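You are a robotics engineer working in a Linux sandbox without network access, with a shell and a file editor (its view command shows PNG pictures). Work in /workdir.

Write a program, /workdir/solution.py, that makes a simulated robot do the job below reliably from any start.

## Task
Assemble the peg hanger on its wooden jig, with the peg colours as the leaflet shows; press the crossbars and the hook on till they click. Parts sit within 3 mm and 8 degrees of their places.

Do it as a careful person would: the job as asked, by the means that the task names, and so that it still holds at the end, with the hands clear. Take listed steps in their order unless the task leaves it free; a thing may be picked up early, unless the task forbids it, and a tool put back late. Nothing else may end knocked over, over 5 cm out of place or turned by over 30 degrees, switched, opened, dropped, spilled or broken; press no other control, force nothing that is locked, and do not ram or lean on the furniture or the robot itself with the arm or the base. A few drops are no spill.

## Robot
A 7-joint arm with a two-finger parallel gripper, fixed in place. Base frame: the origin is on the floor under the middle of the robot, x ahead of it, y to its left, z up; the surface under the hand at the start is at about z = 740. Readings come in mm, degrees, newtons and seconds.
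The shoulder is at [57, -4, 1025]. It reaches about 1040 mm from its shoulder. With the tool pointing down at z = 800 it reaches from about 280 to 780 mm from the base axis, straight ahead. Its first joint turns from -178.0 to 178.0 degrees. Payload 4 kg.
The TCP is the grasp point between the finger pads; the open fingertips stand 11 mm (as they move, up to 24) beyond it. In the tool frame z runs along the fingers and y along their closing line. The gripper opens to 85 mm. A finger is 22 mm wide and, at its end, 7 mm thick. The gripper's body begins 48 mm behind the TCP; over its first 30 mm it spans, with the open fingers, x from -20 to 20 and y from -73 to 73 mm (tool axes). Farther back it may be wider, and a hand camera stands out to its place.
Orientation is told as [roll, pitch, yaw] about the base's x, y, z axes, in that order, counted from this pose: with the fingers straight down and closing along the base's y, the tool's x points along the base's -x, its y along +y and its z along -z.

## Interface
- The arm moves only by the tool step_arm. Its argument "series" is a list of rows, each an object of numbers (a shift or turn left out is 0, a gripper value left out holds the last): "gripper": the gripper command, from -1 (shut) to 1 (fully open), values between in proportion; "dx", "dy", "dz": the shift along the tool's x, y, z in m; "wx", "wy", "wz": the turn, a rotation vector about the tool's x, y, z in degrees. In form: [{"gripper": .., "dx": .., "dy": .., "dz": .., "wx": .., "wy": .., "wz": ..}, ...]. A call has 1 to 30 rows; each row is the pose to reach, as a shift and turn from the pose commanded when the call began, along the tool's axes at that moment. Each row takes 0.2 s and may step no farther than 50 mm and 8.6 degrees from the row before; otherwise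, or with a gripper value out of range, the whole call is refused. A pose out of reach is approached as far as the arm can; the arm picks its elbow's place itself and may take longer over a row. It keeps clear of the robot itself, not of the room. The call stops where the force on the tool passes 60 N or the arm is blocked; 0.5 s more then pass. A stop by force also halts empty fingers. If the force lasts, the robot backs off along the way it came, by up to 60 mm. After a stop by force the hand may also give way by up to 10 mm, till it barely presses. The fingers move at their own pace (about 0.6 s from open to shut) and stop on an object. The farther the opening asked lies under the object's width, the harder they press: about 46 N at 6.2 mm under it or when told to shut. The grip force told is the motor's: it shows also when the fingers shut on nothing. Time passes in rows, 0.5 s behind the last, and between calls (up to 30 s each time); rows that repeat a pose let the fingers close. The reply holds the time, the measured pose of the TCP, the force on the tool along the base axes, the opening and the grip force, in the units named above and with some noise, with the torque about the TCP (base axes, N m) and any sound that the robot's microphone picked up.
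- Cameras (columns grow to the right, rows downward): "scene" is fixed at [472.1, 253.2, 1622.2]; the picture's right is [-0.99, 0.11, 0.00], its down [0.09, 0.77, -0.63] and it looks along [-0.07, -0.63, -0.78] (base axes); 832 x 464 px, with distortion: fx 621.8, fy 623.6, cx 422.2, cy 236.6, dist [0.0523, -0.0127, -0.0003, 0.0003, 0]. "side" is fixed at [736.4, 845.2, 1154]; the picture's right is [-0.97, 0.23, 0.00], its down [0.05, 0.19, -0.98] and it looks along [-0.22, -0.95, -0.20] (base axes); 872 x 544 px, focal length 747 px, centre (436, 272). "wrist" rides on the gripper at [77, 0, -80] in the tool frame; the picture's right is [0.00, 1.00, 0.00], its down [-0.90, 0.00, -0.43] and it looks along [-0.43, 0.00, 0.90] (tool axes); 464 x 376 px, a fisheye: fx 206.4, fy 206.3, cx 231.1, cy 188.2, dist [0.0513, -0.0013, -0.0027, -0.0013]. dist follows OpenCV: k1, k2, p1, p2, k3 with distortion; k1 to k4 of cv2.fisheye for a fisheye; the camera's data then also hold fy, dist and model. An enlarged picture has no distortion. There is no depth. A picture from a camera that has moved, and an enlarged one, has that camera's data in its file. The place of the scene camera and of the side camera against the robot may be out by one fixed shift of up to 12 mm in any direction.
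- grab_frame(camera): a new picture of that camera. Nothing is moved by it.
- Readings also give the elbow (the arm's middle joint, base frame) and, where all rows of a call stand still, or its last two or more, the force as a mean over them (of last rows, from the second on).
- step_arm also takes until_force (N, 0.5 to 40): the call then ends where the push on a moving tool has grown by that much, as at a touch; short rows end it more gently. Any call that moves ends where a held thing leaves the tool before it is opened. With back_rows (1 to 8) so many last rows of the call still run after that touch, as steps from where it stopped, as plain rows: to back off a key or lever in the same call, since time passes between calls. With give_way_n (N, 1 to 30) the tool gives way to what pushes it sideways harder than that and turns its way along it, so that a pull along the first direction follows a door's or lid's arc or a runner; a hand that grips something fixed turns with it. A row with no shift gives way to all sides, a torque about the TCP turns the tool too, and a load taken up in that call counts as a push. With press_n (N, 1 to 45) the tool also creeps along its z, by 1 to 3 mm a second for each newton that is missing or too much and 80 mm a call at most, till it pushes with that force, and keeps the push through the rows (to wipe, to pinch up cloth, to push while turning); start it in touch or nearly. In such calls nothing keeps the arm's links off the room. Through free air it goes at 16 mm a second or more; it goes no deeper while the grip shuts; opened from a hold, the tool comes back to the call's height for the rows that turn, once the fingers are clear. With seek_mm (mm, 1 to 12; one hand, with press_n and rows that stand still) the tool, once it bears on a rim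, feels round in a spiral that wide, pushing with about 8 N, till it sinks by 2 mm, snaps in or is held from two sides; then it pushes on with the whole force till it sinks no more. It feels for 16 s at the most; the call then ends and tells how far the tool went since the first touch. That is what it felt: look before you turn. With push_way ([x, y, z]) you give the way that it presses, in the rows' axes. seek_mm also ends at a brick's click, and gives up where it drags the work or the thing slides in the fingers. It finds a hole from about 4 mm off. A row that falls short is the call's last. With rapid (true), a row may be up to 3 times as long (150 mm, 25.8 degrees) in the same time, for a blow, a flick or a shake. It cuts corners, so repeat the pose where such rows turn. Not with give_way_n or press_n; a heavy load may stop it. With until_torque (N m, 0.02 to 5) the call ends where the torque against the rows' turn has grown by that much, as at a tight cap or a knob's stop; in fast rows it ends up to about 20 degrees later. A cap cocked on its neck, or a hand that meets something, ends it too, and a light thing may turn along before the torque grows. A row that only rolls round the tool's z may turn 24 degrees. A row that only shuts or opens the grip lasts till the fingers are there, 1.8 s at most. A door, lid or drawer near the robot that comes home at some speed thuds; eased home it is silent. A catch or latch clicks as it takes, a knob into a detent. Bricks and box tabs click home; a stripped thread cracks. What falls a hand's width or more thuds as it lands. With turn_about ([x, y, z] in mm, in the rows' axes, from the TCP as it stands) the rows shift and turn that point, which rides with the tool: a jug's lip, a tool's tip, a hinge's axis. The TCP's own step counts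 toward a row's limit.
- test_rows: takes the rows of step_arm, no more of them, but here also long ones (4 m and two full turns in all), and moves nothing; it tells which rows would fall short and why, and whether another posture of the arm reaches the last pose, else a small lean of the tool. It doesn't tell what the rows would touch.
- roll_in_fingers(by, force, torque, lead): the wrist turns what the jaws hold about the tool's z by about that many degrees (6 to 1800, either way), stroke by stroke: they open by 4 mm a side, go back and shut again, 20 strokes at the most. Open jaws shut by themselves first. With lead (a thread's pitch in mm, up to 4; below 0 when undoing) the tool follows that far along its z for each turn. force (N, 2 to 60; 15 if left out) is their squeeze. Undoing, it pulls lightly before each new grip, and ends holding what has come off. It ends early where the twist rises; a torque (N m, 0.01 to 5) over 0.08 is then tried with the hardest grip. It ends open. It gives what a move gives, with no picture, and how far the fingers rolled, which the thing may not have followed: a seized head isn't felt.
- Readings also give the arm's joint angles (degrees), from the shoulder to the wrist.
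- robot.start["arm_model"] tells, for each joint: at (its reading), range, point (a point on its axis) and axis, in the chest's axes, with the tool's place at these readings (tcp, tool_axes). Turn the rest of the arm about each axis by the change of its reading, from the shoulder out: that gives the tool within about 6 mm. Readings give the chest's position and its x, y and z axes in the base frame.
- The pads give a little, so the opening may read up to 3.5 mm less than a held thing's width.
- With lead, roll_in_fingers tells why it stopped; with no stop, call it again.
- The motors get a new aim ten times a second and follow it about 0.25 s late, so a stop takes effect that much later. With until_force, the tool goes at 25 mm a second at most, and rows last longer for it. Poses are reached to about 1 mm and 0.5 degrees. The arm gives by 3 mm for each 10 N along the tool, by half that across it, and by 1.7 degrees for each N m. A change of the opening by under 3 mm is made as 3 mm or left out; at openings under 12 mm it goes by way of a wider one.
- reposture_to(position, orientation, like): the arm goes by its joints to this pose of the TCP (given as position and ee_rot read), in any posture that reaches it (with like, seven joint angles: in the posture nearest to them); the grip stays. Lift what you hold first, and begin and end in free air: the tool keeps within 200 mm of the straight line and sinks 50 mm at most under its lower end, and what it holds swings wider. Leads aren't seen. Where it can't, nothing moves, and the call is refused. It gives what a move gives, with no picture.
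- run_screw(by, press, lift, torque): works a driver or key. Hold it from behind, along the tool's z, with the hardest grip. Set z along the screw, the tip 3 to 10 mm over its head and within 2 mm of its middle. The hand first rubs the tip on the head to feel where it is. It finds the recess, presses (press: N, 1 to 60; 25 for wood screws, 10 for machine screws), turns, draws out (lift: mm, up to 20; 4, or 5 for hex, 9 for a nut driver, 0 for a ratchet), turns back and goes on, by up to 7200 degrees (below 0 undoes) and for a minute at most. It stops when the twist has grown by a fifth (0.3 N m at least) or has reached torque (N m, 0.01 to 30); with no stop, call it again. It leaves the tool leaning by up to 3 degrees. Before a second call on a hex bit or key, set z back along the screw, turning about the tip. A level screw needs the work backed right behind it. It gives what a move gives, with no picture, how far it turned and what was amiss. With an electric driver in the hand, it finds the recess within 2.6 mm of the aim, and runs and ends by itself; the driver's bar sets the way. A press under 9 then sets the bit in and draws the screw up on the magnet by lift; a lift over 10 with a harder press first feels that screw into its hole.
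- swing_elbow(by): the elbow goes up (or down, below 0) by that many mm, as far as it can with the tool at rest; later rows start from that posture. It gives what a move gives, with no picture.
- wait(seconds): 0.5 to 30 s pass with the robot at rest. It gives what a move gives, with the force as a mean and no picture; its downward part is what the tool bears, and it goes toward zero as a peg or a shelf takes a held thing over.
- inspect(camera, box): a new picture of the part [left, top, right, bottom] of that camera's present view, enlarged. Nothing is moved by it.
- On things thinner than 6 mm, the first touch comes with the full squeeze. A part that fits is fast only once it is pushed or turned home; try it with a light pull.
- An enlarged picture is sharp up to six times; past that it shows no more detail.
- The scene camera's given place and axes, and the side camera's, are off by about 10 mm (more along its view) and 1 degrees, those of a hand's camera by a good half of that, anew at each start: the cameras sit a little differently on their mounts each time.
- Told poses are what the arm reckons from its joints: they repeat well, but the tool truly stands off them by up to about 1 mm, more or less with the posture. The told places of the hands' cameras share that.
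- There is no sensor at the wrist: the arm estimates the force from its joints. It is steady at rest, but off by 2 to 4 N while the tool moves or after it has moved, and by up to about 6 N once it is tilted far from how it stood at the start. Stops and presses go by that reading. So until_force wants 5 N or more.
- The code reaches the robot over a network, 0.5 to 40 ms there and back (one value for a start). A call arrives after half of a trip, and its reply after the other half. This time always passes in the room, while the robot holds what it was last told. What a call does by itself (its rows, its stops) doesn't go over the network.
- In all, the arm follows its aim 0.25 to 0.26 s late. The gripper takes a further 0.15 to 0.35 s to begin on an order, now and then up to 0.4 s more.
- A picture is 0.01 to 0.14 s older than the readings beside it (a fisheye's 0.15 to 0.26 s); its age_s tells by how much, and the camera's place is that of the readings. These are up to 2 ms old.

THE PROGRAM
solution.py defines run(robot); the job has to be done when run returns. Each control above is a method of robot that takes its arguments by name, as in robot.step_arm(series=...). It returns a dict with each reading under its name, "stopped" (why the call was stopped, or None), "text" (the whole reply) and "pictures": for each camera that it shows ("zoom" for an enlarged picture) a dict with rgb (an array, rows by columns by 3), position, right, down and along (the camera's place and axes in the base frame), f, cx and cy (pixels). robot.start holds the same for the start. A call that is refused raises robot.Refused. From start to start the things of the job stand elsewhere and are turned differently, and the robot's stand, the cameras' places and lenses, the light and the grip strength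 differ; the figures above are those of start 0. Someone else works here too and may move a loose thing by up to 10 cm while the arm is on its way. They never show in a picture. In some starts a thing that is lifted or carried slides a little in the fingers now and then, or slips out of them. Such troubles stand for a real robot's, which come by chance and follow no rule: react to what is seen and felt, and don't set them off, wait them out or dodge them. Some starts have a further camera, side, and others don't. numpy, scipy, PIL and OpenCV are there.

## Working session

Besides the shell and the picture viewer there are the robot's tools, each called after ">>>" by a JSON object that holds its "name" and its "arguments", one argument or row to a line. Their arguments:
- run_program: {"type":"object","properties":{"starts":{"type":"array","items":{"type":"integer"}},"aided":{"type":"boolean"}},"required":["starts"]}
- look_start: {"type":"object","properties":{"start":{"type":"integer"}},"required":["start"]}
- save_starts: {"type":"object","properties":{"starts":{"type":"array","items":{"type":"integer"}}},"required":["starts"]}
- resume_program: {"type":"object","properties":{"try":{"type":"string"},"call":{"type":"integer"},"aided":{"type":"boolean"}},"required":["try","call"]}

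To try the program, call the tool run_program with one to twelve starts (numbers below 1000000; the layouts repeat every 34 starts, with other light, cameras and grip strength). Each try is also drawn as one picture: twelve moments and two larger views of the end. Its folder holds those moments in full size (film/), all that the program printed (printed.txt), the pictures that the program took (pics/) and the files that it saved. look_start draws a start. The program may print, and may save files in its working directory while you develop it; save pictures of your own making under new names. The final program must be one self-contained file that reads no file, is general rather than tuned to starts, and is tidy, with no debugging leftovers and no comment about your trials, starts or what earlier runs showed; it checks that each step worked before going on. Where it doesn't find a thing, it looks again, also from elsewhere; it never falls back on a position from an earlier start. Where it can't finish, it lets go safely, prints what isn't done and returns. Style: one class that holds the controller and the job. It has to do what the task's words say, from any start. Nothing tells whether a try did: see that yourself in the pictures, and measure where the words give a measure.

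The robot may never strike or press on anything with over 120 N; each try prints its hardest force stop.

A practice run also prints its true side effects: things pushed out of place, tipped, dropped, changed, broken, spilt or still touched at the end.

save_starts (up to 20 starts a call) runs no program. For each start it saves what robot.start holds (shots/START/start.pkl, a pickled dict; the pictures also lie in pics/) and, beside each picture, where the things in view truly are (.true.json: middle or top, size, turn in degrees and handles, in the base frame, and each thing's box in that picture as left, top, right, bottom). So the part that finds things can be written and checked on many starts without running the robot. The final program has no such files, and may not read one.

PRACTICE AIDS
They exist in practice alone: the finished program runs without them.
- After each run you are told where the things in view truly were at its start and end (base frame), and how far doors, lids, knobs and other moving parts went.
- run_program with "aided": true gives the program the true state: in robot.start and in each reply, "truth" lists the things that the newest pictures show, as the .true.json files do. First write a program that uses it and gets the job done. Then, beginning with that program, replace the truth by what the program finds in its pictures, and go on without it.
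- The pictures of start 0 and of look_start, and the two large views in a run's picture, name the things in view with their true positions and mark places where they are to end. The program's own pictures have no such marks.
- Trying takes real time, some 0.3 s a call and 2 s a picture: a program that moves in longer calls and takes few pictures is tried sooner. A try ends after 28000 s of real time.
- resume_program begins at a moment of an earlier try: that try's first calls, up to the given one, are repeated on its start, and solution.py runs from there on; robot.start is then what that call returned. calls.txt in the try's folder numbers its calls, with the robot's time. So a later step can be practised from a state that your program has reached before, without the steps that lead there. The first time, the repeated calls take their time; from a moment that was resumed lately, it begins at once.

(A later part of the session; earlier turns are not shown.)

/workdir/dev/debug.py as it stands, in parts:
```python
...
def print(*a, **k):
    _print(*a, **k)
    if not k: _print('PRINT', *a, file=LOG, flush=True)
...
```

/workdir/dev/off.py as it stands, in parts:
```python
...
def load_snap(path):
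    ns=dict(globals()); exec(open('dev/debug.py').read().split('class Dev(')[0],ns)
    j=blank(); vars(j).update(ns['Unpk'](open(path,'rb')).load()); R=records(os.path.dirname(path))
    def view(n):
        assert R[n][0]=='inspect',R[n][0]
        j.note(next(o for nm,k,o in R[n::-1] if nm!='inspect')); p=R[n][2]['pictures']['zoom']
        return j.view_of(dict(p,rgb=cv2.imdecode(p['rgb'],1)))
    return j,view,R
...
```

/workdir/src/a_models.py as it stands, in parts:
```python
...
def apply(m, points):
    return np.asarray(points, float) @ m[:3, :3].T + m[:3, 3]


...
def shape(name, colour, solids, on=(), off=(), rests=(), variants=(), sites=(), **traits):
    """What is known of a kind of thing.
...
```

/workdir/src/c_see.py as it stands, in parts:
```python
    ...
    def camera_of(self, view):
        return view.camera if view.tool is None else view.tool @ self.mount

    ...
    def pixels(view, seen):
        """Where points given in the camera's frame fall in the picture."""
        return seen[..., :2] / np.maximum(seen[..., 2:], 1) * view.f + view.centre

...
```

```bash
cd /workdir && cat src/d_survey.py src/e_plan.py
```

```text
    # ------------------------------------------------------------------------------ surveying

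    def look_from(self, eye, heading, lean, points=None):
        """Takes the camera to a place and looks at the points, or else at all that lies below."""
        for less in range(0, 30, 5):
            tool = pose(turn=Z * heading) @ TOOL_DOWN @ pose(turn=Y * (lean - less))
            tool[:3, 3] = eye - apply(tool, MOUNT[:3, 3])
            if self.posture(tool).bend > 28 and self.posture(tool).twist < 100:
                break
        tool, walls = self.drawn_in(tool), self.fixtures.get("walls", NO_BOXES)
        while gap(moved(tool, self.body(85)), walls) < 20:
            tool = pose(10 * unit((Y * 100 - tool[:3, 3]) * (1, 1, 0))) @ tool
        self.travel(tool, None if self.held else 85)
        if points is None:
            points = (self.tool @ MOUNT)[:3, 3] * (1, 1, 0) + grid((-190, 190), (-190, 190), [0])
        return self.look(points)

    def move_frame(self, m):
        self.origin, self.tool, self.aim = self.origin @ m, inv(m) @ self.tool, inv(m) @ self.aim

    def spot_jig(self, view, area):
        """Moves the frame to the jig if the view shows it."""
        view.rgb = view.rgb * white_balance(view.rgb)
        self.screen([view], NO_BOXES)
        volume = self.evidence([view], "wood", area)
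        score, m = self.best_match(JIG, volume, area, self.turns_of(JIG))
        if score < 0.45:
            return False
        m[2, 3] = 0
        if (apply(inv(self.origin), self.shoulder) - m[:3, 3]) @ m[:3, 1] < 0:
            m = m @ pose(turn=Z * 180)
        self.move_frame(m)
        return True

    def measure_jig(self):
        """Looks at the jig from close by and calibrates the hand camera on it."""
        self.fixtures["leaflet"] = boxes([block(300, (-20, 0), (0, 320))], pose(Y * -70, X * 30))
        if self.awkward() or not self.reaches(self.tool):
            self.straighten(HOME)
        view = self.look_from((0, 60, 380), 90, 15, grid((-200, 200), (-140, 140), [0]))
        self.balance = self.balance * white_balance(view.rgb)
        if not self.spot_jig(view, space((-250, -200, 8), (250, 200, 8), (2.5, 2.5, 5))):
            return False
        self.fixtures["jig"] = JIG_BOXES
        views = [self.look_from(eye, heading, lean, JIG.points) for eye, heading, lean in (
            ((0, 10, 310), 90, 15), ((-15, 20, 240), 0, 25), ((-95, 20, 225), 0, -12),
            ((0, -30, 235), 90, 0), ((95, 20, 225), 180, -12), ((15, 20, 240), 180, 25))]
        m, support = self.fit(JIG, np.eye(4), views, (10, 10, 8, 0.01, 0.01, 3), NO_BOXES, 16,
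                              calibrate=True)
        self.move_frame(m)
        return support > 0.55

    def find_jig(self):
        """Finds the jig in the scene camera's picture, or else by looking round with the hand."""
        around = space((-300, -950, 8), (950, 950, 8), (5, 5, 5))
        for bearing in (None, -45, 0, 45, -90, 90):
            self.move_frame(inv(self.origin) @ pose(Z * TABLE_HEIGHT))
            self.fixtures, self.mount = {}, MOUNT
            if bearing is None:
                view = self.view_of(self.robot.start["pictures"]["scene"], on_hand=False)
            else:
                tool = pose(turn=Z * bearing) @ pose(LOOKOUT, Z * 180) @ TOOL_DOWN @ pose(turn=Y * 25)
                self.straighten(tool)
                view = self.look(apply(tool, grid((-300, 100), (-350, 350), [350])))
            if self.spot_jig(view, around) and self.measure_jig():
                return
        raise Trouble("the jig is not to be seen")

    def overview(self, shift=(0, 0, 0)):
        """Pictures that together show the whole table."""
        return [self.look_from(np.add(eye, shift), 90, 25) for eye in (
            (330, 60, 330), (380, -130, 330), (200, -70, 330), (130, 70, 330), (-40, -70, 330),
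            (-110, 70, 330), (-200, -120, 330), (-310, -140, 330), (-300, 60, 330))]

    def find_table(self, views):
        """Measures the table top; walls stand along its far side and its right end."""
        area = space((-520, -400, 0), (640, 260, 0), (4, 4, 4))
        top = self.evidence(views, "brown", area)[0] > 0.5
        columns, rows = (np.flatnonzero(top.mean(axis) > 0.16) for axis in (0, 1))
        if min(len(columns), len(rows)) < 60:
            raise Trouble("the table cannot be made out")
        self.table = apply(area.origin, [(4 * columns[k], 4 * rows[k], 0) for k in (0, -1)])[:, :2]
        x, y = self.table[0]
        self.fixtures["walls"] = boxes([block((x - 100, x), 1500, (0, 900)),
                                        block(1500, (y - 100, y), (0, 900))])

    def find_leaflet(self, views):
        area = space((-420, -260, 4), (420, -40, 4), (3, 3, 4))
        turns = [(pose(turn=Z * yaw) @ LEAFLET.rests[0], 0) for yaw in range(-20, 21)]
        score, m = self.best_match(LEAFLET, self.evidence(views, "white", area), area, turns)
        if score < 0.4:
            raise Trouble("the leaflet is not to be seen")
        m[2, 3] = 0
        self.leaflet = self.fit(LEAFLET, m, views, (10, 6, 0.01, 1, 0.01, 2), JIG_BOXES, 12)[0]
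        stand = self.leaflet @ pose(turn=X * -30)
        self.fixtures["leaflet"] = np.vstack([
            boxes([block(212, (-30, 1), (0, 308))], self.leaflet),
            boxes([block(212, (-190, -30), (0, 40)), block(212, (-190, -90), (0, 150))], stand)])

    def read_leaflet(self):
        """The peg colours of the leaflet's view from above, by crossbar and by hole."""
        places = list(itertools.product(BAR_PLACES, PEG_PLACES))
        marks = apply(self.leaflet, [PANEL_MIDDLE + PANEL_SCALE * np.array([x, 0, -y])
                                     for x, y in places])
        for shift in ((0, 0, 0), (60, 20, 20), (-60, 20, 20)):
            view = self.look_from(marks.mean(0) + (0, 90, 200) + shift, 90, 35, marks)
            maps = [cv2.blur(self.coloured(view, colour), (5, 5)) for colour in PEGS]
            to_camera, readings = inv(self.camera_of(view)), []
            for offset in grid(range(-12, 13), [0], range(-8, 9)):
                spots = self.pixels(view, apply(to_camera, marks + self.leaflet[:3, :3] @ offset))
                columns, rows = np.clip(spots, 0, np.array(maps[0].shape[::-1]) - 1).astype(int).T
                readings.append(np.array([image[rows, columns] for image in maps]))
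            reading = max(readings, key=lambda shares: shares.max(0).sum())
            if reading.max(0).min() > 0.3 and (np.bincount(reading.argmax(0)) == 4).all():
                return dict(zip(places, (list(PEGS.values())[k] for k in reading.argmax(0))))
        raise Trouble("the leaflet cannot be read")

    def find_rack(self, views):
        area = space((*self.table[0], 70), (*self.table[1], 70))
        self.screen(views, self.fixtures["leaflet"])
        volume = self.evidence(views, "pegs", area)
        turns = [(pose(turn=Z * yaw), 0) for yaw in range(-90, 90, 2)]
        score, m = self.best_match(RACK, volume, area, turns)
        if score < 0.5:
            raise Trouble("the rack is not to be seen")
        self.rack = self.fit(RACK, m, views, RESTING, JIG_BOXES)[0]
        self.fixtures["rack"] = moved(self.rack, RACK_BOXES)

    def missing(self, kind):
        parts = [part for thing in self.things for part in (thing, *thing.kind.riders)]
        return PARTS[kind.name][1] - sum(part.kind.name == kind.name for part in parts)

    def forget(self, thing):
        self.things = [other for other in self.things if other is not thing]

    def floor_under(self, point):
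        plates = [(JIG_BOXES[6], 8), (self.fixtures["rack"][0], 6)]
        return max([0] + [height for box, height in plates
                          if (abs(box[2:4] @ (point - box[0])) < box[1, :2]).all()])

    def identify(self, kind, guess, views):
        """Measures a thing from a rough pose; gives it with the support that the views lend it."""
        screens = self.obstacles()
        m, support = max((self.fit(kind, guess @ variant, views, LOOSE, screens)
                          for variant in kind.variants), key=lambda result: result[1])
        flat = rested(kind, m, self.floor_under(apply(m, kind.middle)))
        if norm(apply(flat, kind.on) - apply(m, kind.on), axis=1).max() < 5:
            flat, flat_support = self.fit(kind, flat, views, RESTING, screens, 3)
            if flat_support > 0.7 * support:
                return Thing(kind, flat, RESTING), support
        return Thing(kind, m, LOOSE), support

    def close_ups(self, point):
        """Enlarged pictures of a place from three sides."""
        eyes = point * (1, 1, 0) + [(-90, -30, 310), (90, -30, 310), (0, 130, 290)]
        eyes[:, 1] = np.clip(eyes[:, 1], -130, 220)
        return [self.look_from(eye, 90, 25, point + CORNERS * 60) for eye in eyes]

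    def search(self, kind, views, wary=True):
        """Adds the missing things of a kind; where the views leave doubt, it looks closer.

        A wary search shuns known things of the same colour; the next one looks on top of them.
        """
        area = space((*self.table[0], 3), (*self.table[1] + (170, 50), 111))
        scenery = [self.fixtures["leaflet"][:1]]
        if kind is CROSSBAR:
            floor = boxes([block(1500, (self.table[1, 1], 1500), (-20, -10))])
            scenery += [floor, self.fixtures["walls"]]
        doubted, ruled_out = [], NO_BOXES
        for _ in range(self.missing(kind) + 8):
            if not self.missing(kind):
                return
            alike = [moved(thing.pose, thing.kind.boxes) for thing in self.things
                     if thing is not self.held
                     and (thing.kind.colour == kind.colour or thing.kind.riders)]
            self.screen(views, self.obstacles(), np.vstack(scenery + alike * wary))
            volume = self.evidence(views, kind.colour, area)
            volume *= np.pad(plan_view(ruled_out, area)[1:-1, 1:-1] == 0, 1)
            for leans in ((0,), LEANS):
                score, m = self.best_match(kind, volume, area, self.turns_of(kind, leans))
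                if score > 0.75:
                    break
            if score < 0.3:
                break
            thing, support = self.identify(kind, m, views)
            own, point = boxes(kind.solids, thing.pose), middle_of(thing)
            found = (support > 0.4 and abs(gap(own, np.vstack([self.obstacles(), TABLE]))) < 9
                     and all(gap(own, other) > -4 for other in alike))
            unsure = thing.spread is LOOSE if found else wary and score > 0.6
            if unsure and len(doubted) < 4 and all(norm(point - p) > 50 for p in doubted):
                doubted.append(point)
                views = views + self.close_ups(point)
            elif found:
                self.things.append(thing)
            else:
                ruled_out = np.vstack([ruled_out, grown(own, 5)])
        if wary and not kind.drop:
            self.search(kind, views, wary=False)

    def find_parts(self, views):
        """Finds all parts that are neither seated nor in the hand."""
        self.things = [thing for thing in self.things if thing.seated or thing is self.held]
        for socket in SOCKETS:
            m = self.rack @ pose(socket)
            support, peg = max(((self.fit(peg, m, views, STANDING, self.obstacles(), 2)[1], peg)
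                                for peg in PEGS.values()), key=lambda result: result[0])
            if support > 0.4 and self.missing(peg):
                self.things.append(Thing(peg, m, RESTING))
        for kind, _ in PARTS.values():
            self.search(kind, views)

    def survey(self):
        """Looks over the whole table, from other places too if something is not found."""
        for shift in ((0, 0, 0), (45, 35, -30), (-50, -30, -15)):
            views = self.overview(shift)
            self.screen(views, NO_BOXES)
            try:
                if self.rack is None:
                    self.find_table(views)
                self.find_leaflet(views)
                if self.rack is None:
                    self.find_rack(views)
            except Trouble as trouble:
                print(trouble)
                continue
            self.find_parts(views)
            if not any(self.missing(kind) for kind, _ in PARTS.values()):
                return
        if self.rack is None:
            raise Trouble("the workplace cannot be made out")

    # ------------------------------------------------------------------------------ planning

    def strain(self, tool, opening, obstacles, own):
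        """What speaks against bringing the hand to a pose; infinite where it cannot be done."""
        way = [tool, backed(tool, HOVER), raised(tool, 45)]
        if slant(tool[:3, 2], -Z) > 61 or not all(self.reaches(m) for m in way):
            return np.inf
        fingers = finger_boxes(opening)
        hand = np.vstack([fingers, grown(HAND_BOXES, 4)])
        if corners(moved(tool, hand))[..., 2].min() < 0.2 or gap(moved(tool, fingers), own, 1) < 0.5:
            return np.inf
        rooms = []
        for m in way + [backed(tool, d) for d in (4, 15, 35)] + [raised(tool, 20)]:
            rooms.append(gap(moved(m, hand), obstacles, 5))
            if rooms[-1] < 0.2:
                return np.inf
        arm = self.posture(tool)
        return (5 * (5 - min(rooms[1:])) + 0.3 * max(0, arm.span - 695)
                + 0.2 * max(0, abs(arm.roll) - 125) + 0.5 * max(0, 40 - arm.bend))

    def grips(self, thing, m, twists):
        """The grips that can be had on the thing at m, the best first."""
        kind, obstacles, grips = thing.kind, self.obstacles(thing), []
        own = moved(m, kind.boxes)
        roof = obstacles[corners(obstacles)[..., 2].min(1) > corners(own)[..., 2].max()]
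        misses = [tool for place, tool in self.failed_grips if distance(place, m) < 6]
        if any(gap(moved(pose(Z * height), own), roof) < 1 for height in range(8, 100, 8)) \
                or (len(misses) > 1 and kind.small and apply(m, kind.middle)[2] < 20):
            return []
        for site, side, tilt, (skew, lean) in itertools.product(kind.sites, (1, -1), TILTS, twists):
            slope = abs(m[2, :3] @ site.across)
            if slope > (0.35 if twists is SQUARE else 0.72) or abs(tilt) > site.most_tilt \
                    or (abs(lean) > 4 and site.width not in range(12, 17)) \
                    or (skew and not kind.small):
                continue
            grip = SimpleNamespace(site=site, side=side, tilt=tilt, skew=skew, lean=lean)
            grip.opening = min(85, site.opening + 0.4 * abs(skew) - 3 * (twists is TWISTED))
            tool = gripping(m, grip)
            grip.cost = (site.cost + 0.5 * abs(tilt) + abs(skew) + 2 * abs(lean) + 50 * slope
                         + self.strain(tool, grip.opening, obstacles, own))
            if grip.cost < np.inf:
                grip.cost += 20 * sum(distance(tool, miss) + norm(turn_of(inv(tool) @ miss)) < 20
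                                      for miss in misses)
                grip.hold = held_by(tool, m, site)
                grips.append(grip)
        return cheapest_first(grips)

    def plans(self, thing, grips, targets):
        """For each target that can be had, the best of the grips to take the thing there."""
        obstacles = self.obstacles(thing)
        plans = []
        for target, handicap in targets:
            best = SimpleNamespace(cost=np.inf)
            for grip in grips:
                if grip.cost + handicap >= best.cost:
                    break
                cost = grip.cost + handicap + self.strain(
                    target @ inv(grip.hold), grip.site.width + RELEASE, obstacles, NO_BOXES)
                if cost < best.cost:
                    best = SimpleNamespace(**{**vars(grip), "cost": cost, "target": target})
            plans += [best] * bool(best.cost < np.inf)
        return cheapest_first(plans)

    def stopovers(self, thing, rest):
        """Poses in free places of the table, each with a handicap for the lack of room."""
        kind = thing.kind
        obstacles = np.vstack([self.obstacles(thing), grown(HANGER, 10)])
        low, high = self.table[0] + 40, self.table[1] - 40
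        spots = []
        for x, y in itertools.product(*(np.arange(b, a, -20) for a, b in zip(low, high))):
            room = gap(boxes([block(1, 1, (0, 150))], pose((x, y, 0))), obstacles, 110)
            span = self.posture(pose((x, y, 60)) @ TOOL_DOWN).span
            risk = (110 - room) + max(0, span - 580) + 2 * max(0, y - high[1] + 60)
            spots.append((0.2 * risk, x, y))
        chosen, targets = [], []
        for handicap, x, y in sorted(spots):
            if len(targets) > 36 or any(np.hypot(x - a, y - b) < 70 for a, b in chosen):
                continue
            for yaw in range(0, 360, 30):
                m = pose((x, y, 0), Z * yaw) @ rest @ pose(-kind.middle)
                m = raised(m, rest[2, 3] - apply(m, kind.points)[:, 2].min())
                points = apply(m, kind.points)[:, :2]
                if (points > low - 30).all() and (points < high + 30).all() \
                        and gap(moved(m, kind.boxes), obstacles) > 14:
                    targets.append((m, handicap))
                    chosen.append((x, y))
        return targets

    def direct(self, thing, m, seats):
        """The ways to take the thing from m straight to a seat, with the hand nearly upright."""
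        return [plan for plan in self.plans(thing, self.grips(thing, m, SQUARE), seats)
                if slant(plan.target[:3, 2], m[:3, 2]) < 30]

    def detour(self, thing, grips, seats, rests):
        """A move to a free place of the table from which the thing can go on to a seat, if given."""
        for number, rest in enumerate(rests):
            for plan in self.plans(thing, grips, self.stopovers(thing, rest))[:8]:
                if not seats or self.direct(thing, plan.target, seats) or self.detour(
                        thing, self.grips(thing, plan.target, SQUARE), seats, rests[:min(number, 1)]):
                    return plan
        return None

    def strokes(self, thing):
        """Level strokes that would shove the thing toward open table, the best first.

        Each is the first and the last place of the tip, and where the thing is likely to end.
        """
        own, obstacles = moved(thing.pose, thing.kind.boxes), self.obstacles(thing)
        middle, floor = middle_of(thing), self.floor_under(middle_of(thing))
        area = space((*middle[:2] - 250, floor + 3), (*middle[:2] + 250, floor + 3), (2, 2, 2))
        heights = corners(obstacles)[..., 2]
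        walls = obstacles[(heights.max(1) > floor + 2) & (heights.min(1) < floor + 16)]
        walls = walls[[gap(moved(pose(Z * -3), own), box[None]) > -2 for box in walls]]
        table = boxes([block(*np.transpose(self.table + [[20], [-20]]), 1)])
        room = distance_transform_edt(plan_view(table, area) > plan_view(obstacles, area))
        way_out = distance_transform_edt(room < 14)

        points = np.argwhere(plan_view(own, area))[::3] @ (1j, 1)
        hits = self.random.choice(points, STROKES)
        ways = np.exp(1j * np.radians(15 * self.random.integers(24, size=STROKES)))
        starts = hits - ways * self.random.uniform(5, 14, STROKES)
        ends = hits + ways * self.random.uniform(1, 6, STROKES) ** 2
        shifts, turns = shoved(points, plan_view(walls, area), starts, ends, 3 if self.held else 5)
        places = points.mean() + shifts
        merits = (looked_up(way_out, points.mean()) - looked_up(way_out, places)
                  + 0.2 * abs(shifts) + 0.03 * np.minimum(abs(turns), 60))
        return [apply(area.origin, [(2 * z.real, 2 * z.imag, 0) for z in (starts[k], ends[k], places[k])])
                for k in np.argsort(-merits) if merits[k] > 1.5]

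    def best_stroke(self, thing):
        """The tool's poses for the best stroke that the held peg or the shut fingers can make."""
        tip = self.grip[:3, 3] if self.held else Z * tip_reach(0)
        body = grown(self.body(self.opening if self.held else 0), 1.5)
        fixed, everything = self.obstacles(thing), self.obstacles()

        def free(poses, obstacles):
            return all(gap(moved(m, body), obstacles, 1) > 0 and self.reaches(m) for m in poses)

        turns = [pose(turn=Z * yaw) @ TOOL_DOWN @ pose(turn=lean * axis) @ pose(-tip)
                 for lean in (0, 12, -12, 24, -24, 36, -36, 46, -46)
                 for axis in (X, Y)[:1 + (0 < abs(lean) < 30)] for yaw in (90, 0, 180)]
        turns = [m for m in turns if corners(moved(m, body))[..., 2].min() > -8]
        for first, last, place in self.strokes(thing):
            for turn in turns:
                start, end = pose(first) @ turn, pose(last) @ turn
                if free([end], fixed) and free([start], everything) \
                        and free(self.line(start, end, 5), fixed) \
                        and free(self.line(start, backed(start, REACH_IN), 10), everything):
                    return start, end, place
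        return None
```

```bash
cd /workdir && cat src/f_handle.py src/z_end.py
```

```text
    # ------------------------------------------------------------------------------ handling

    def measure(self, thing, spread, reach=5.0, view=None, guess=None):
        """The thing's pose as seen from where the hand is now."""
        guess = thing.pose if guess is None else guess
        view = view or self.look(apply(guess, thing.kind.points))
        screens = np.vstack([self.obstacles(thing), moved(self.tool, self.body(self.opening))])
        m, support = self.fit(thing.kind, guess, [view], spread, screens, reach)
        if support < 0.4:
            raise Trouble(f"the {thing.kind.name} is not where it should be")
        return m

    def check_hold(self):
        name = self.held.kind.name
        if self.opening < 1.8:
            self.held = None
            raise Trouble(f"the {name} is not in the fingers")
        if not -5.5 < self.opening - self.held_width < 3:
            raise Trouble(f"the {name} is askew in the fingers")

    def measure_grip(self, spread=IN_FINGERS, also=np.zeros((0, 3))):
        """Looks how the held thing sits in the fingers now; the view also takes in other points."""
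        self.check_hold()
        kind, expected = self.held.kind, self.tool @ self.grip
        view = self.look(np.vstack([apply(expected, kind.points), also]), 12)
        view.opening -= 2
        axes = frame(self.tool[:3, 3], self.tool[:3, 1], -Z)
        m, support = self.fit(kind, expected, [view], spread, NO_BOXES, 4, axes)
        if kind is HOOK:  # Too little of it shows to tell which way it may have slid.
            support = 1.4 * support * (distance(m, expected) < 2.5)
        elif support < 0.6:
            pads = apply(self.tool, Z * 20)
            slides = [pose(shift) @ spun(pads, axes[:3, 1] * turn) @ expected
                      for shift in (0 * Z, -8 * Z, 10 * axes[:3, 0], -10 * axes[:3, 0])
                      for turn in (0, -8, 8, -18, 18, -32, 32)]
            fits = [self.fit(kind, slid, [view], SLID, NO_BOXES, 6, axes) for slid in slides]
            best = max(fits, key=lambda result: result[1] - 0.015 * norm(
                apply(result[0] @ inv(expected), pads) - pads))
            if best[1] > support + 0.2:
                m, support = best
        if support < 0.35:
            raise Trouble(f"the {kind.name} cannot be made out in the fingers")
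        self.grip = inv(self.tool) @ m
        return view

    def pick(self, thing, plan):
        """Grips and lifts a thing; where the fingers come near its floor, they feel for it."""
        kind, site = thing.kind, plan.site
        self.travel(backed(gripping(thing.pose, plan), HOVER), plan.opening)
        thing.pose = self.measure(thing, thing.spread)
        tool = gripping(thing.pose, plan)
        self.failed_grips.append((thing.pose, tool))
        floors = np.vstack([self.obstacles(thing), TABLE])
        doubt = 1.2 if thing.spread is RESTING else 6
        touches = gap(moved(backed(tool, -doubt), finger_boxes(site.width + 1)), floors, 1) < 0
        self.settle(backed(tool, HOVER - 10), 1.2)
        met = self.feel((backed(tool, 10), 5), (backed(tool, -(doubt + 3) * touches), 2))
        short = (inv(self.tool) @ tool)[2, 3]
        if short > 2.5:
            raise Trouble(f"the fingers met something near the {kind.name}")
        if met or touches:
            lift = short + 0.5 + tip_reach(site.width) - tip_reach(plan.opening)
            self.settle(backed(tool, lift * met), 1.0)
        self.set_fingers(0)
        if not max(site.width - 5.5, 3) < self.opening < site.width + 3:
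            self.set_fingers(max(plan.opening, self.opening + RELEASE))
            raise Trouble(f"the fingers have missed the {kind.name}")
        self.held, self.held_width = thing, self.opening
        self.grip = held_by(self.tool, thing.pose, site)
        self.move(self.line(self.aim, raised(self.aim, 40), 10))
        self.check_hold()
        self.failed_grips.pop()

    def let_go(self):
        """Opens the fingers a little and backs away from the held thing."""
        self.held.pose, self.held = self.tool @ self.grip, None
        self.set_fingers(max(self.opening, self.held_width) + RELEASE)
        near, far = backed(self.tool, 12), backed(self.tool, HOVER)
        self.move(self.line(self.aim, near, 6) + self.line(near, far, 20))

    def set_down(self, target):
        """Takes the held thing to a place, lowers it till it rests on the table and lets go."""
        thing = self.held
        overhang = -corners(moved(target, thing.kind.boxes))[..., 2].min()
        self.travel(raised(target, 40 + overhang) @ inv(self.grip))
        self.check_hold()
        self.feel((raised(target, 5) @ inv(self.grip), 4), (raised(target, -4) @ inv(self.grip), 1.5))
        self.step(self.line(self.aim, raised(self.tool, -0.3), 20) * 2)
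        self.let_go()
        thing.pose, thing.spread = rested(thing.kind, thing.pose, 0), RESTING

    def press(self, most):
        """Pushes down harder and harder till a click is heard or that force is reached."""
        for _ in range(14):
            if self.clicked or self.push - self.idle_push > most:
                break
            if self.step([raised(self.aim, -1.5)] + [raised(self.aim, -3)] * 2):
                break
        self.step(self.line(self.aim, raised(self.tool, -1.5), 8))

    def press_home(self, kind, seat):
        """Pushes a thing down into its seat with the fingertips, hard if it has to click."""
        place = seat @ pose(Z * kind.shoulder)
        tools = [backed(frame(place[:3, 3], side * place[:3, 1], -Z), tip_reach(kind.straddle))
                 for side in (1, -1)]
        tool = min(tools, key=lambda m: abs(self.posture(m).roll))
        self.travel(backed(tool, HOVER), kind.straddle)
        self.settle(backed(tool, HOVER - 5), 1.2)
        self.feel((backed(tool, 15 + kind.drop), 5), (backed(tool, -3 if kind.clicks else 1), 2))
        self.press(48 if kind.clicks else 0)
        self.move(self.line(self.aim, backed(tool, HOVER), 20))

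    def gauge(self, seat):
        """Touches the crossbar with the held peg, over a post, to learn how low its tip hangs.

        Gives a view of the tip and of the crossbar's end.
        """
        side = np.sign(seat[1, 3])
        spot = raised(pose(Y * (side * POST - seat[1, 3])) @ seat, PEG_SHANK)
        self.travel(raised(spot, 16) @ inv(self.grip))
        self.measure_grip()
        self.settle(raised(spot, 9) @ inv(self.grip))
        if not self.feel((raised(spot, -12) @ inv(self.grip), 1.5)):
            raise Trouble("the peg does not touch the crossbar")
        peg = self.tool @ self.grip
        ray = peg[:3, 3] - (self.tool @ self.mount)[:3, 3]
        self.grip = inv(self.tool) @ pose(ray * (spot[2, 3] - peg[2, 3]) / ray[2]) @ peg
        self.move(self.line(self.aim, raised(spot, 5) @ inv(self.grip), 8))
        return self.measure_grip(GAUGED, [spot[:3, 3] + Y * side * (BAR_REACH - POST)])

    def aim_at(self, step, seat):
        """Measures the held thing and what it is to go on; gives how far that has shifted."""
        base, view = step.on.thing, None
        if step.kind.drop:
            view = self.gauge(seat)
        else:
            self.travel(raised(seat, step.kind.entry + 16) @ inv(self.grip))
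            self.measure_grip()
        return self.measure(base, IN_JIG, 3, view) @ inv(base.pose)

    def lies_level(self, bar, m):
        view = self.look(apply(m, bar.kind.points))
        screens = np.vstack([self.obstacles(bar), moved(self.tool, self.body(self.opening))])
        m, support = self.fit(bar.kind, m, [view], (0.4, 0.4, 1, 3, 0.1, 0.3), screens, 3)
        return support > 0.4 and slant(m[:3, 2]) < 1.6

    def seek(self):
        """Feels round on a rim for the opening; tells whether the held thing has sunk in."""
        rim = self.tool[2, 3]
        self.step([self.aim] * 2, press_n=9, seek_mm=3)
        return self.tool[2, 3] < rim - 2

    def insert(self, step, seat):
        """Brings the held thing into its seat, aiming anew each time that it meets a rim.

        A push on the rim of an outer hole would tip the hanger over long before it is felt,
        so there the crossbar is looked at as soon as the peg's tip is in.
        """
        kind, base = step.kind, step.on.thing

        def tool(height):
            return raised(target, height) @ inv(self.grip)

        def enters():
            if abs(seat[1, 3]) > POST:
                return all(not self.feel((tool(kind.entry - depth), 1.2))
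                           and self.lies_level(base, shift @ base.pose) for depth in (1.4, 3.6))
            return not self.feel((tool(kind.entry - 4), 1.2)) or (kind.clicks and self.seek())

        for miss in ((0, 0), (0, 0), (1, 0), (-1, 0), (0, 1), (0, -1)):
            shift = self.aim_at(step, seat)
            target = pose((*miss, 0)) @ shift @ seat
            self.settle(tool(kind.entry + 4), 1.0)
            self.clicked = False
            if enters():
                target[:2, 3] = (self.tool @ self.grip)[:2, 3] if kind.clicks else target[:2, 3]
                height = min(kind.drop + 5, (self.tool @ self.grip)[2, 3] - target[2, 3])
                self.feel((tool(height), 3), (tool(kind.drop or -2.5), 1.5))
                if self.clicked or (self.tool @ self.grip)[2, 3] - target[2, 3] < kind.drop + 4.5:
                    return target
            self.move(self.line(self.aim, tool(kind.entry + 16), 3))
        raise Trouble(f"the {kind.name} does not go into its seat")

    def shove(self, thing, start, end, place):
        """Makes a stroke against a thing, comes back the same way and finds the thing again."""
        self.travel(backed(start, REACH_IN), None if self.held else 0)
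        self.settle(backed(start, REACH_IN - 10), 1.2)
        if not self.feel((start, 4)):
            self.feel((end, 3))
            self.move(self.line(self.aim, start, 8))
        self.move(self.line(self.aim, backed(start, REACH_IN), 10))
        self.forget(thing)
        self.search(thing.kind, self.close_ups(place))
        if self.missing(thing.kind):
            raise Trouble(f"the {thing.kind.name} is out of sight")
        return self.things[-1]

    def take_rake(self):
        """Takes a standing peg by its head, to reach with it where the fingers cannot."""
        options = [(grip, thing) for thing in self.things
                   if thing.kind.drop and not thing.seated and slant(thing.pose[:3, 2]) < 3
                   for grip in self.grips(thing, thing.pose, SQUARE)
                   if grip.tilt == 0 and grip.site.depth == 6.5]
        if options:
            grip, thing = min(options, key=lambda option: option[0].cost)
            self.pick(thing, grip)

    def can_grip(self, thing):
        return any(self.grips(thing, thing.pose, twists) for twists in (SQUARE, TWISTED))

    def shove_free(self, thing):
        """Shoves a thing till it can be gripped; gives it as it is found then."""
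        for _ in range(8):
            if self.can_grip(thing):
                break
            if self.held:
                self.measure_grip()
            stroke = self.best_stroke(thing)
            if stroke:
                thing = self.shove(thing, *stroke)
            elif self.held:
                break
            else:
                self.take_rake()
        if self.held:
            self.put_away()
        return thing

    def put_away(self):
        """Lays the held thing down in a free place, without relying on how it is held."""
        thing, obstacles = self.held, self.obstacles()

        def cost(option):
            tool = option[0] @ inv(self.grip)
            return (min(self.strain(tool, self.opening + RELEASE, obstacles, NO_BOXES), 200)
                    + 4 * slant(tool[:3, 2], -Z) + 1000 * (not self.reaches(tool)) + option[1])

        options = [option for rest in thing.kind.rests for option in self.stopovers(thing, rest)]
        if not options:
            raise Trouble(f"there is no room for the {thing.kind.name}")
        self.held_width = self.opening
        self.set_down(min(options, key=cost)[0])

    # ------------------------------------------------------------------------------ the job

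    def steps(self, colours):
        """The leaflet's steps: the kind of part, its seat and the step that it builds on."""
        jig = SimpleNamespace(thing=Thing(JIG, np.eye(4), RESTING))
        spine = Step(SPINE, pose(Z * CRADLE_FLOOR), jig)
        level = CRADLE_FLOOR + SPINE_HEIGHT
        bars = {x: Step(CROSSBAR, pose((x, 0, level), Z * 90), spine) for x in BAR_PLACES}
        pegs = [Step(kind, pose((x, y, level + BAR_HEIGHT - PEG_SHANK)), bars[x])
                for (x, y), kind in sorted(colours.items(), key=lambda item: (
                    list(PEGS).index(item[1].colour), item[0][1]))]
        return [spine, *bars.values(), *pegs, Step(HOOK, pose(Z * (level + BAR_HEIGHT)), spine)]

    @staticmethod
    def seats(step):
        return [(raised(step.seat, step.kind.drop) @ turn, 0) for turn in step.kind.likes]

    def move_aside(self, thing, seats):
        """Puts a thing in a free place, if possible one from which it can go on to its seat."""
        thing = self.shove_free(thing)
        grips = self.grips(thing, thing.pose, SQUARE)
        if not grips or grips[0].cost > 30:
            grips = cheapest_first(grips + self.grips(thing, thing.pose, TWISTED))
        rests, roll = thing.kind.rests, np.degrees(np.arctan2(*thing.pose[2, 1:3]))
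        if not thing.kind.small and abs(roll) > 50:  # Let go on an edge, it tips onto the next face.
            rests, seats = [pose(Z * 8, X * (roll - 52 * np.sign(roll)))], None
        for goals in (seats, None):
            plan = self.detour(thing, grips, goals, rests)
            if plan:
                self.pick(thing, plan)
                return self.set_down(plan.target)
        raise Trouble(f"there is no way to take the {thing.kind.name}")

    def fetch(self, step):
        """Picks up a part, by way of the table if it lies the wrong way; gives its seat."""
        kind, seats = step.kind, self.seats(step)
        for _ in range(4):
            loose = [thing for thing in self.things if thing.kind is kind and not thing.seated]
            if not loose:
                raise Trouble(f"no {kind.name} is to be found")
            ways = [(plan, thing) for thing in loose
                    for plan in self.direct(thing, thing.pose, seats)]
            if ways:
                plan, thing = min(ways, key=lambda way: way[0].cost + 2 * room_to_hanger(way[1]))
                self.pick(thing, plan)
                return raised(plan.target, -kind.drop)
            self.move_aside(loose[0], seats)
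        raise Trouble(f"the {kind.name} cannot be turned the right way")

    def height_over(self, thing, place):
        return self.measure(thing, SEATED, guess=place)[2, 3] - place[2, 3]

    def do(self, step):
        """Carries out a step and makes sure, by its click or by a look, that its part is home."""
        kind, seat = step.kind, self.fetch(step)
        thing, place, seen_home = self.held, self.insert(step, seat), False
        try:
            if not kind.drop:
                self.press(kind.push * (norm(self.grip[:2, 3]) < 30))
            if kind is HOOK and not self.clicked:
                raise Trouble("the hook does not click")
            self.let_go()
            if not self.clicked:
                seen_home = self.height_over(thing, place) < 3 and not kind.clicks
                if not seen_home and (kind.clicks or kind.drop):
                    self.press_home(kind, place)
                    seen_home = not kind.clicks and self.height_over(thing, place) < 4.5
        finally:
            if self.clicked or seen_home:
                thing.pose, thing.seated, step.thing = seat, True, thing
        if not step.thing:
            raise Trouble(f"the {kind.name} is not home")

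    def check_pin(self, step):
        """Looks from the side for the spine's pin; a spine on its back is taken out again."""
        tip = apply(step.seat, Z * 26)
        view = self.look_from(tip + (0, 150, 150), 90, 35, [tip])
        self.screen([view], NO_BOXES)
        if self.evidence([view], SPINE.colour, space(tip - (4, 0, 1), tip + (4, 0, 1), (1, 1, 1))).max() < 0.4:
            spine, step.thing = step.thing, None
            spine.seated, spine.pose = False, step.seat @ spun(Z * SPINE_HEIGHT / 2, X * 180)
            self.move_aside(spine, None)
            raise Trouble("the spine was on its back")

    def join(self, spine):
        """Lets the seated parts count as one thing, the hanger."""
        riders = [thing for thing in self.things if thing.seated and thing is not spine]
        self.hanger = Thing(hanger_shape(spine, riders), spine.pose, RESTING)
        self.things = [thing for thing in self.things if not thing.seated] + [self.hanger]

    def put_back(self, step):
        """Finds the hanger and sets it into the jig, the same way round as before."""
        kind, last = self.hanger.kind, self.hanger.pose
        self.forget(self.hanger)
        self.search(kind, self.overview())
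        if self.missing(kind):
            self.things.append(self.hanger)
            raise Trouble("the hanger is not to be seen")
        self.hanger = self.things[-1]
        self.hanger.pose = self.hanger.pose @ pose(turn=Z * 180 * (self.hanger.pose[:3, 0] @ last[:3, 0] < 0))
        self.do(Step(kind, step.seat, step.on))
        self.forget(self.hanger)
        self.things, self.hanger = self.things + [step.thing, *kind.riders], None

    def review(self, steps):
        """Looks at the hanger from several sides, sets it right and notes which pegs are home."""
        def in_place(thing, least_support, most_error):
            m, support = self.fit(thing.kind, thing.pose, views, LOOSE, self.obstacles(thing), 3)
            errors = (apply(m, thing.kind.on) - apply(thing.pose, thing.kind.on)) * (1, 1, 0.6)
            return support > least_support and norm(errors, axis=1).mean() < most_error

        spine, joined = steps[0].thing, steps[1].thing
        if not spine:
            return
        for _ in range(3):
            if self.hanger:
                self.put_back(steps[0])
            views = [self.look_from(eye, heading, lean, corners(HANGER)[0]) for eye, heading, lean in (
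                ((-70, 30, 345), 0, 15), ((0, 20, 345), 90, 20), ((70, 30, 345), 180, 15))]
            if not joined or in_place(spine, 0.3, 2.5):
                break
            self.join(spine)
        else:
            raise Trouble("the hanger is out of the jig")
        for step in steps:
            if step.thing and (step.kind.drop or not joined) and not in_place(step.thing, 0.2, 5):
                print(f"a {step.kind.name} is out of its seat")
                step.thing.seated, step.thing = False, None
            elif step.kind.drop and step.on.thing and not step.thing:
                peg = Thing(step.kind, step.seat, RESTING)
                if in_place(peg, 0.5, 3):
                    peg.seated, step.thing = True, peg
                    self.things.append(peg)

    def free_hand(self):
        """Gets the hand out of touch, and empty."""
        self.move(self.line(self.aim, self.drawn_in(raised(self.tool, 60)), 10))
        if self.held and self.opening > 1.8:
            self.put_away()
        self.held = None

    def clear_jig(self, steps, step):
        """Moves a step's parts away from the jig; the hanger is lifted off one that it covers."""
        for thing in list(self.things):
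            if thing.kind is step.kind and not thing.seated and room_to_hanger(thing) < 25:
                deep = step.tries % 2 == (self.floor_under(middle_of(thing)) > 7)
                if steps[1].thing and deep and not (self.hanger or self.can_grip(thing)):
                    self.join(steps[0].thing)
                    self.move_aside(self.hanger, [(steps[0].seat, 0)])
                self.move_aside(thing, self.seats(step))
        if self.hanger:
            self.review(steps)
            self.survey()

    def work(self, steps):
        """Does what is still to do; a peg that gives trouble is left till last."""
        hook = steps[-1]
        if not steps[0].thing and hook.tries < 3:
            hook.tries += 1
            self.clear_jig(steps, hook)
        for step in sorted(steps, key=lambda step: bool(step.kind.drop) and step.tries >= TRIES - 3):
            if step.thing or (step.kind.drop and step.tries >= TRIES):
                continue
            if step.tries >= TRIES:
                return
            step.tries += 1
            if step.kind.small:
                self.clear_jig(steps, step)
            self.do(step)
            if step.kind is SPINE and step.tries > 1:
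                self.check_pin(step)

    def assemble(self):
        self.find_jig()
        self.survey()
        steps = self.steps(self.read_leaflet())
        for setbacks in range(SETBACKS):
            try:
                if setbacks:
                    self.free_hand()
                    self.review(steps)
                    self.survey()
                self.work(steps)
                self.review(steps)
            except (Trouble, self.robot.Refused) as trouble:
                print(trouble)
                continue
            left = [step for step in steps if not step.thing]
            if not left or (left[0].tries >= TRIES and not left[0].kind.drop) \
                    or all(step.tries >= TRIES for step in left):
                break
        return [step.kind.name for step in steps if not step.thing]

    def run(self):
        try:
            left = self.assemble()
        except (Trouble, self.robot.Refused) as trouble:
            left = [f"the whole hanger ({trouble})"]
        if not left:
            print("The hanger is assembled.")
            return
        print("Not done:", ", ".join(left))
        try:
            self.free_hand()
        except (Trouble, self.robot.Refused) as trouble:
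            print(trouble)
            self.set_fingers(self.opening + RELEASE)


def run(robot):
    Assembler(robot).run()
```

```bash
cd /workdir && cat /tmp/t.py; cat dev/off.py; cat dev/m_on.py; cat dev/m_drops.py; ls runs 2>/dev/null | tail -5; ls
```

```text
exec(open('dev/off.py').read())
for run,n in (('039_start366',119),('039_start373',124),('036_start352',79)):
    j,view,R=load_snap(f'runs/{run}/snap{n}.pkl')
    ns=[k for k in range(n,n+45) if R[k][0]=='inspect']; V=[view(k) for k in ns[3:12]]
    j.things=[t for t in j.things if t.kind is not CROSSBAR or t.seated]; j.held=None
    def cu(p): print('  close',p.round()); return []
    j.close_ups=cu
    def ident(k,m,v,f0=j.identify):
        t,s=f0(k,m,v); print('  cand',apply(m,k.middle).round(),brief(t),round(s,2)); return t,s
    j.identify=ident
    t=time.time(); j.search(CROSSBAR,V); print(run,[brief(t) for t in j.things if t.kind is CROSSBAR and not t.seated],round(time.time()-t))
    st=[s for s in j.all_steps if not s.thing][0]
    for b in j.things:
        if b.kind is CROSSBAR and not b.seated:
            G=j.grips(b,b.pose,SQUARE) or j.grips(b,b.pose,TWISTED); print('   ',[(g.site.at[0],g.tilt,g.lean,round(g.cost)) for g in G[:3]],len(j.direct(b,b.pose,j.seats(st))))
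import sys,pickle,glob,time,json,os
exec(compile(''.join(open(f).read() for f in sorted(glob.glob('src/*.py'))),'src','exec'))
np.set_printoptions(suppress=True,linewidth=200,precision=2)
sys.path.insert(0,'dev'); from geo import tile
def job_of(run):
    s=int(run.split('start')[1])%34
    j=Assembler(SimpleNamespace(start=pickle.load(open(f'shots/{s}/start.pkl','rb'))))
    j.origin,j.mount,j.shoulder,V,j.tool=pickle.load(open(f'{run}/survey.pkl','rb'))
    for v in V: v.rgb=v.rgb.astype(np.float32)
    j.fixtures['jig']=JIG_BOXES
    return j,V
def overlay(j,kind,m,v,screens=NO_BOXES,im=None):
    if im is None: im=v.rgb[:,:,::-1].clip(0,255).astype(np.uint8).copy()
    p,s,n=j.outline(kind,m,v,screens)
    if len(s):
        o,g=j.edges(v,kind.colour,s,n,3)
        for (x,y),gg in zip(s,g&(abs(o)<1.5)): cv2.circle(im,(int(round(x)),int(round(y))),0 if gg else 1,(0,255,0) if gg else (255,0,255),-1)
    return im
def records(run):
    out=[]
    with open(f'{run}/rec.pkl','rb') as f:
        while True:
            try: out.append(pickle.load(f))
            except EOFError: return out
def toolpose(t):
    m=pose(t['position']); m[:3,:3]=Rotation.from_euler('xyz',t['ee_rot'],degrees=True).as_matrix(); return m@TOOL_DOWN
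def fits_of(run):
    out={}
    with open(glob.glob(f'runs/{run}*')[0]+'/fits.pkl','rb') as f:
        while True:
            try: n,name,guess,v,bal,spread,screens,reach,axes,mount=pickle.load(f)
            except EOFError: return out
            v=SimpleNamespace(**v); v.rgb=cv2.imdecode(v.rgb,1)*bal
            out[n]=SimpleNamespace(name=name,guess=guess,view=v,spread=spread,screens=screens,reach=reach,axes=axes,mount=mount)
def blank():
    return Assembler(SimpleNamespace(start=pickle.load(open('shots/0/start.pkl','rb'))))
def replay(run):
    """job with the run's world, and a function giving the view of an inspect call"""
    d=glob.glob(f'runs/{run}*')[0]; W=pickle.load(open(d+'/world.pkl','rb')); j=blank(); j.origin,j.mount,j.shoulder=W[5:]
    j.table,j.leaflet,j.rack,j.fixtures,T=W[:5]; j.things=[Thing(PARTS[n][0],m,RESTING) for n,m in T]; R=records(d)
    first=next(o for n,k,o in R if n=='inspect'); j.balance=white_balance(cv2.imdecode(first['pictures']['zoom']['rgb'],1).astype(np.float32))
    def view(n):
        assert R[n][0]=='inspect',R[n][0]
        j.note(next(o for nm,k,o in R[n::-1] if nm!='inspect')); p=R[n][2]['pictures']['zoom']
        return j.view_of(dict(p,rgb=cv2.imdecode(p['rgb'],1)))
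    return j,view,R
def load_snap(path):
    ns=dict(globals()); exec(open('dev/debug.py').read().split('class Dev(')[0],ns)
    j=blank(); vars(j).update(ns['Unpk'](open(path,'rb')).load()); R=records(os.path.dirname(path))
    def view(n):
        assert R[n][0]=='inspect',R[n][0]
        j.note(next(o for nm,k,o in R[n::-1] if nm!='inspect')); p=R[n][2]['pictures']['zoom']
        return j.view_of(dict(p,rgb=cv2.imdecode(p['rgb'],1)))
    return j,view,R
def brief(t): return f'{t.kind.name} {apply(t.pose,t.kind.middle).round()} z{t.pose[:3,2].round(1)} y{t.pose[:3,1].round(1)} {"R" if t.spread is RESTING else "L"}'
def MAIN(job):
    global SETBACKS
    SETBACKS=5
    restore(job,SNAP); carry_on(job)
def MAIN(job):
    """practice only: lets go of parts on purpose, to exercise the recovery"""
    global SETBACKS
    SETBACKS=NSET
    rng=np.random.default_rng(SEED+int(abs(job.robot.start['position'][0]*10))); st=SimpleNamespace(armed=False,n=0,lost=0); job.save_fits=False
    step0,insert0,survey0=job.step,job.insert,job.survey
    def insert(step,seat):
        st.armed=step.tries==1+(step.kind is HOOK) and not step.kind.riders and rng.random()<P.get(step.kind.name.split()[-1],0) and st.n<MOST
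        return insert0(step,seat)
    def step(poses,opening=None,**o):
        if not (st.armed and job.held and len(poses)>4): return step0(poses,opening,**o)
        st.armed=False; st.n+=1; poses=poses[:24]; k=int(rng.integers(0,len(poses)-4)); rows=[]
        for i,m in enumerate(poses[:k+3]):
            l=inv(job.aim)@m; rows.append(dict(zip(("dx","dy","dz","wx","wy","wz"),map(float,[*l[:3,3]/1000,*turn_of(l)])),gripper=-0.2 if i>=k else -1.0))
        job.note(job.robot.step_arm(series=rows)); job.aim=job.tool
        print('TESTDROP',job.held.kind.name,(poses[k+1]@job.grip)[:3,3].round()); job.set_fingers(0); return 'test'
    def survey():
        survey0()
        for kind,n in PARTS.values():
            if job.missing(kind) and hasattr(job,'all_steps'):
                print('LOST',kind.name); PARTS[kind.name]=kind,n-1
                [s for s in job.all_steps if s.kind is kind and not s.thing][-1].tries=TRIES
    job.step,job.insert,job.survey=step,insert,survey
    job.run()
039_start368
039_start369
039_start370
039_start372
039_start373
dev
pics
runs
shots
solution.py
src
start0
v
```

```bash
cd /workdir && cat > /tmp/t2.py <<'EOF'
exec(open('dev/off.py').read())
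j,view,R=load_snap('runs/039_start366/snap119.pkl')
n=119
ns=[k for k in range(n,len(R)) if R[k][0]=='inspect']; print(ns[:40])
V=[view(k) for k in ns[:16]]
ims=[]
for v in V:
    c=j.camera_of(v); s=j.pixels(v,apply(inv(c),[(-54,-43,56)]))[0].astype(int)
    im=v.rgb[:,:,::-1].clip(0,255).astype(np.uint8); h,w=im.shape[:2]
    print(c[:3,3].round(),s,(w,h),round(v.f))
    if 0<s[0]<w and 0<s[1]<h:
        r=int(v.f*0.42); p=cv2.copyMakeBorder(im,r,r,r,r,cv2.BORDER_CONSTANT); ims.append(cv2.resize(p[s[1]:s[1]+2*r,s[0]:s[0]+2*r],(400,400)))
while len(ims)%4: ims.append(ims[0]*0)
cv2.imwrite('v/a.png',np.vstack([np.hstack(ims[i:i+4]) for i in range(0,len(ims),4)]))
EOF
python /tmp/t2.py
```

```text
[121, 123, 125, 127, 129, 131, 133, 135, 137, 139, 141, 143, 146, 148, 150, 152, 154, 156, 158, 160, 162, 165, 167, 169, 171, 173, 175, 177, 179, 181, 183, 185, 187, 189, 191, 193, 195, 197, 199]
[-73 29 335] [188 155] (464, 464) 395
[-1 15 336] [306 188] (464, 464) 368
[73 29 335] [271 297] (464, 464) 393
[330 55 321] [753 99] (464, 464) 356
[379 -136 321] [815 355] (464, 464) 357
[200 -74 322] [575 270] (464, 464) 359
[130 66 321] [482 79] (464, 464) 358
[-40 -75 321] [252 271] (464, 464) 357
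[-110 65 321] [157 95] (464, 464) 337
[-200 -125 321] [36 337] (464, 464) 354
[-310 -145 321] [-111 366] (464, 464) 359
[-300 55 321] [-100 97] (464, 464) 359
[375 90 290] [821 47] (464, 464) 321
[424 -100 291] [887 305] (464, 464) 320
[244 -39 291] [644 222] (464, 464) 324
[174 100 292] [549 32] (464, 464) 322
```

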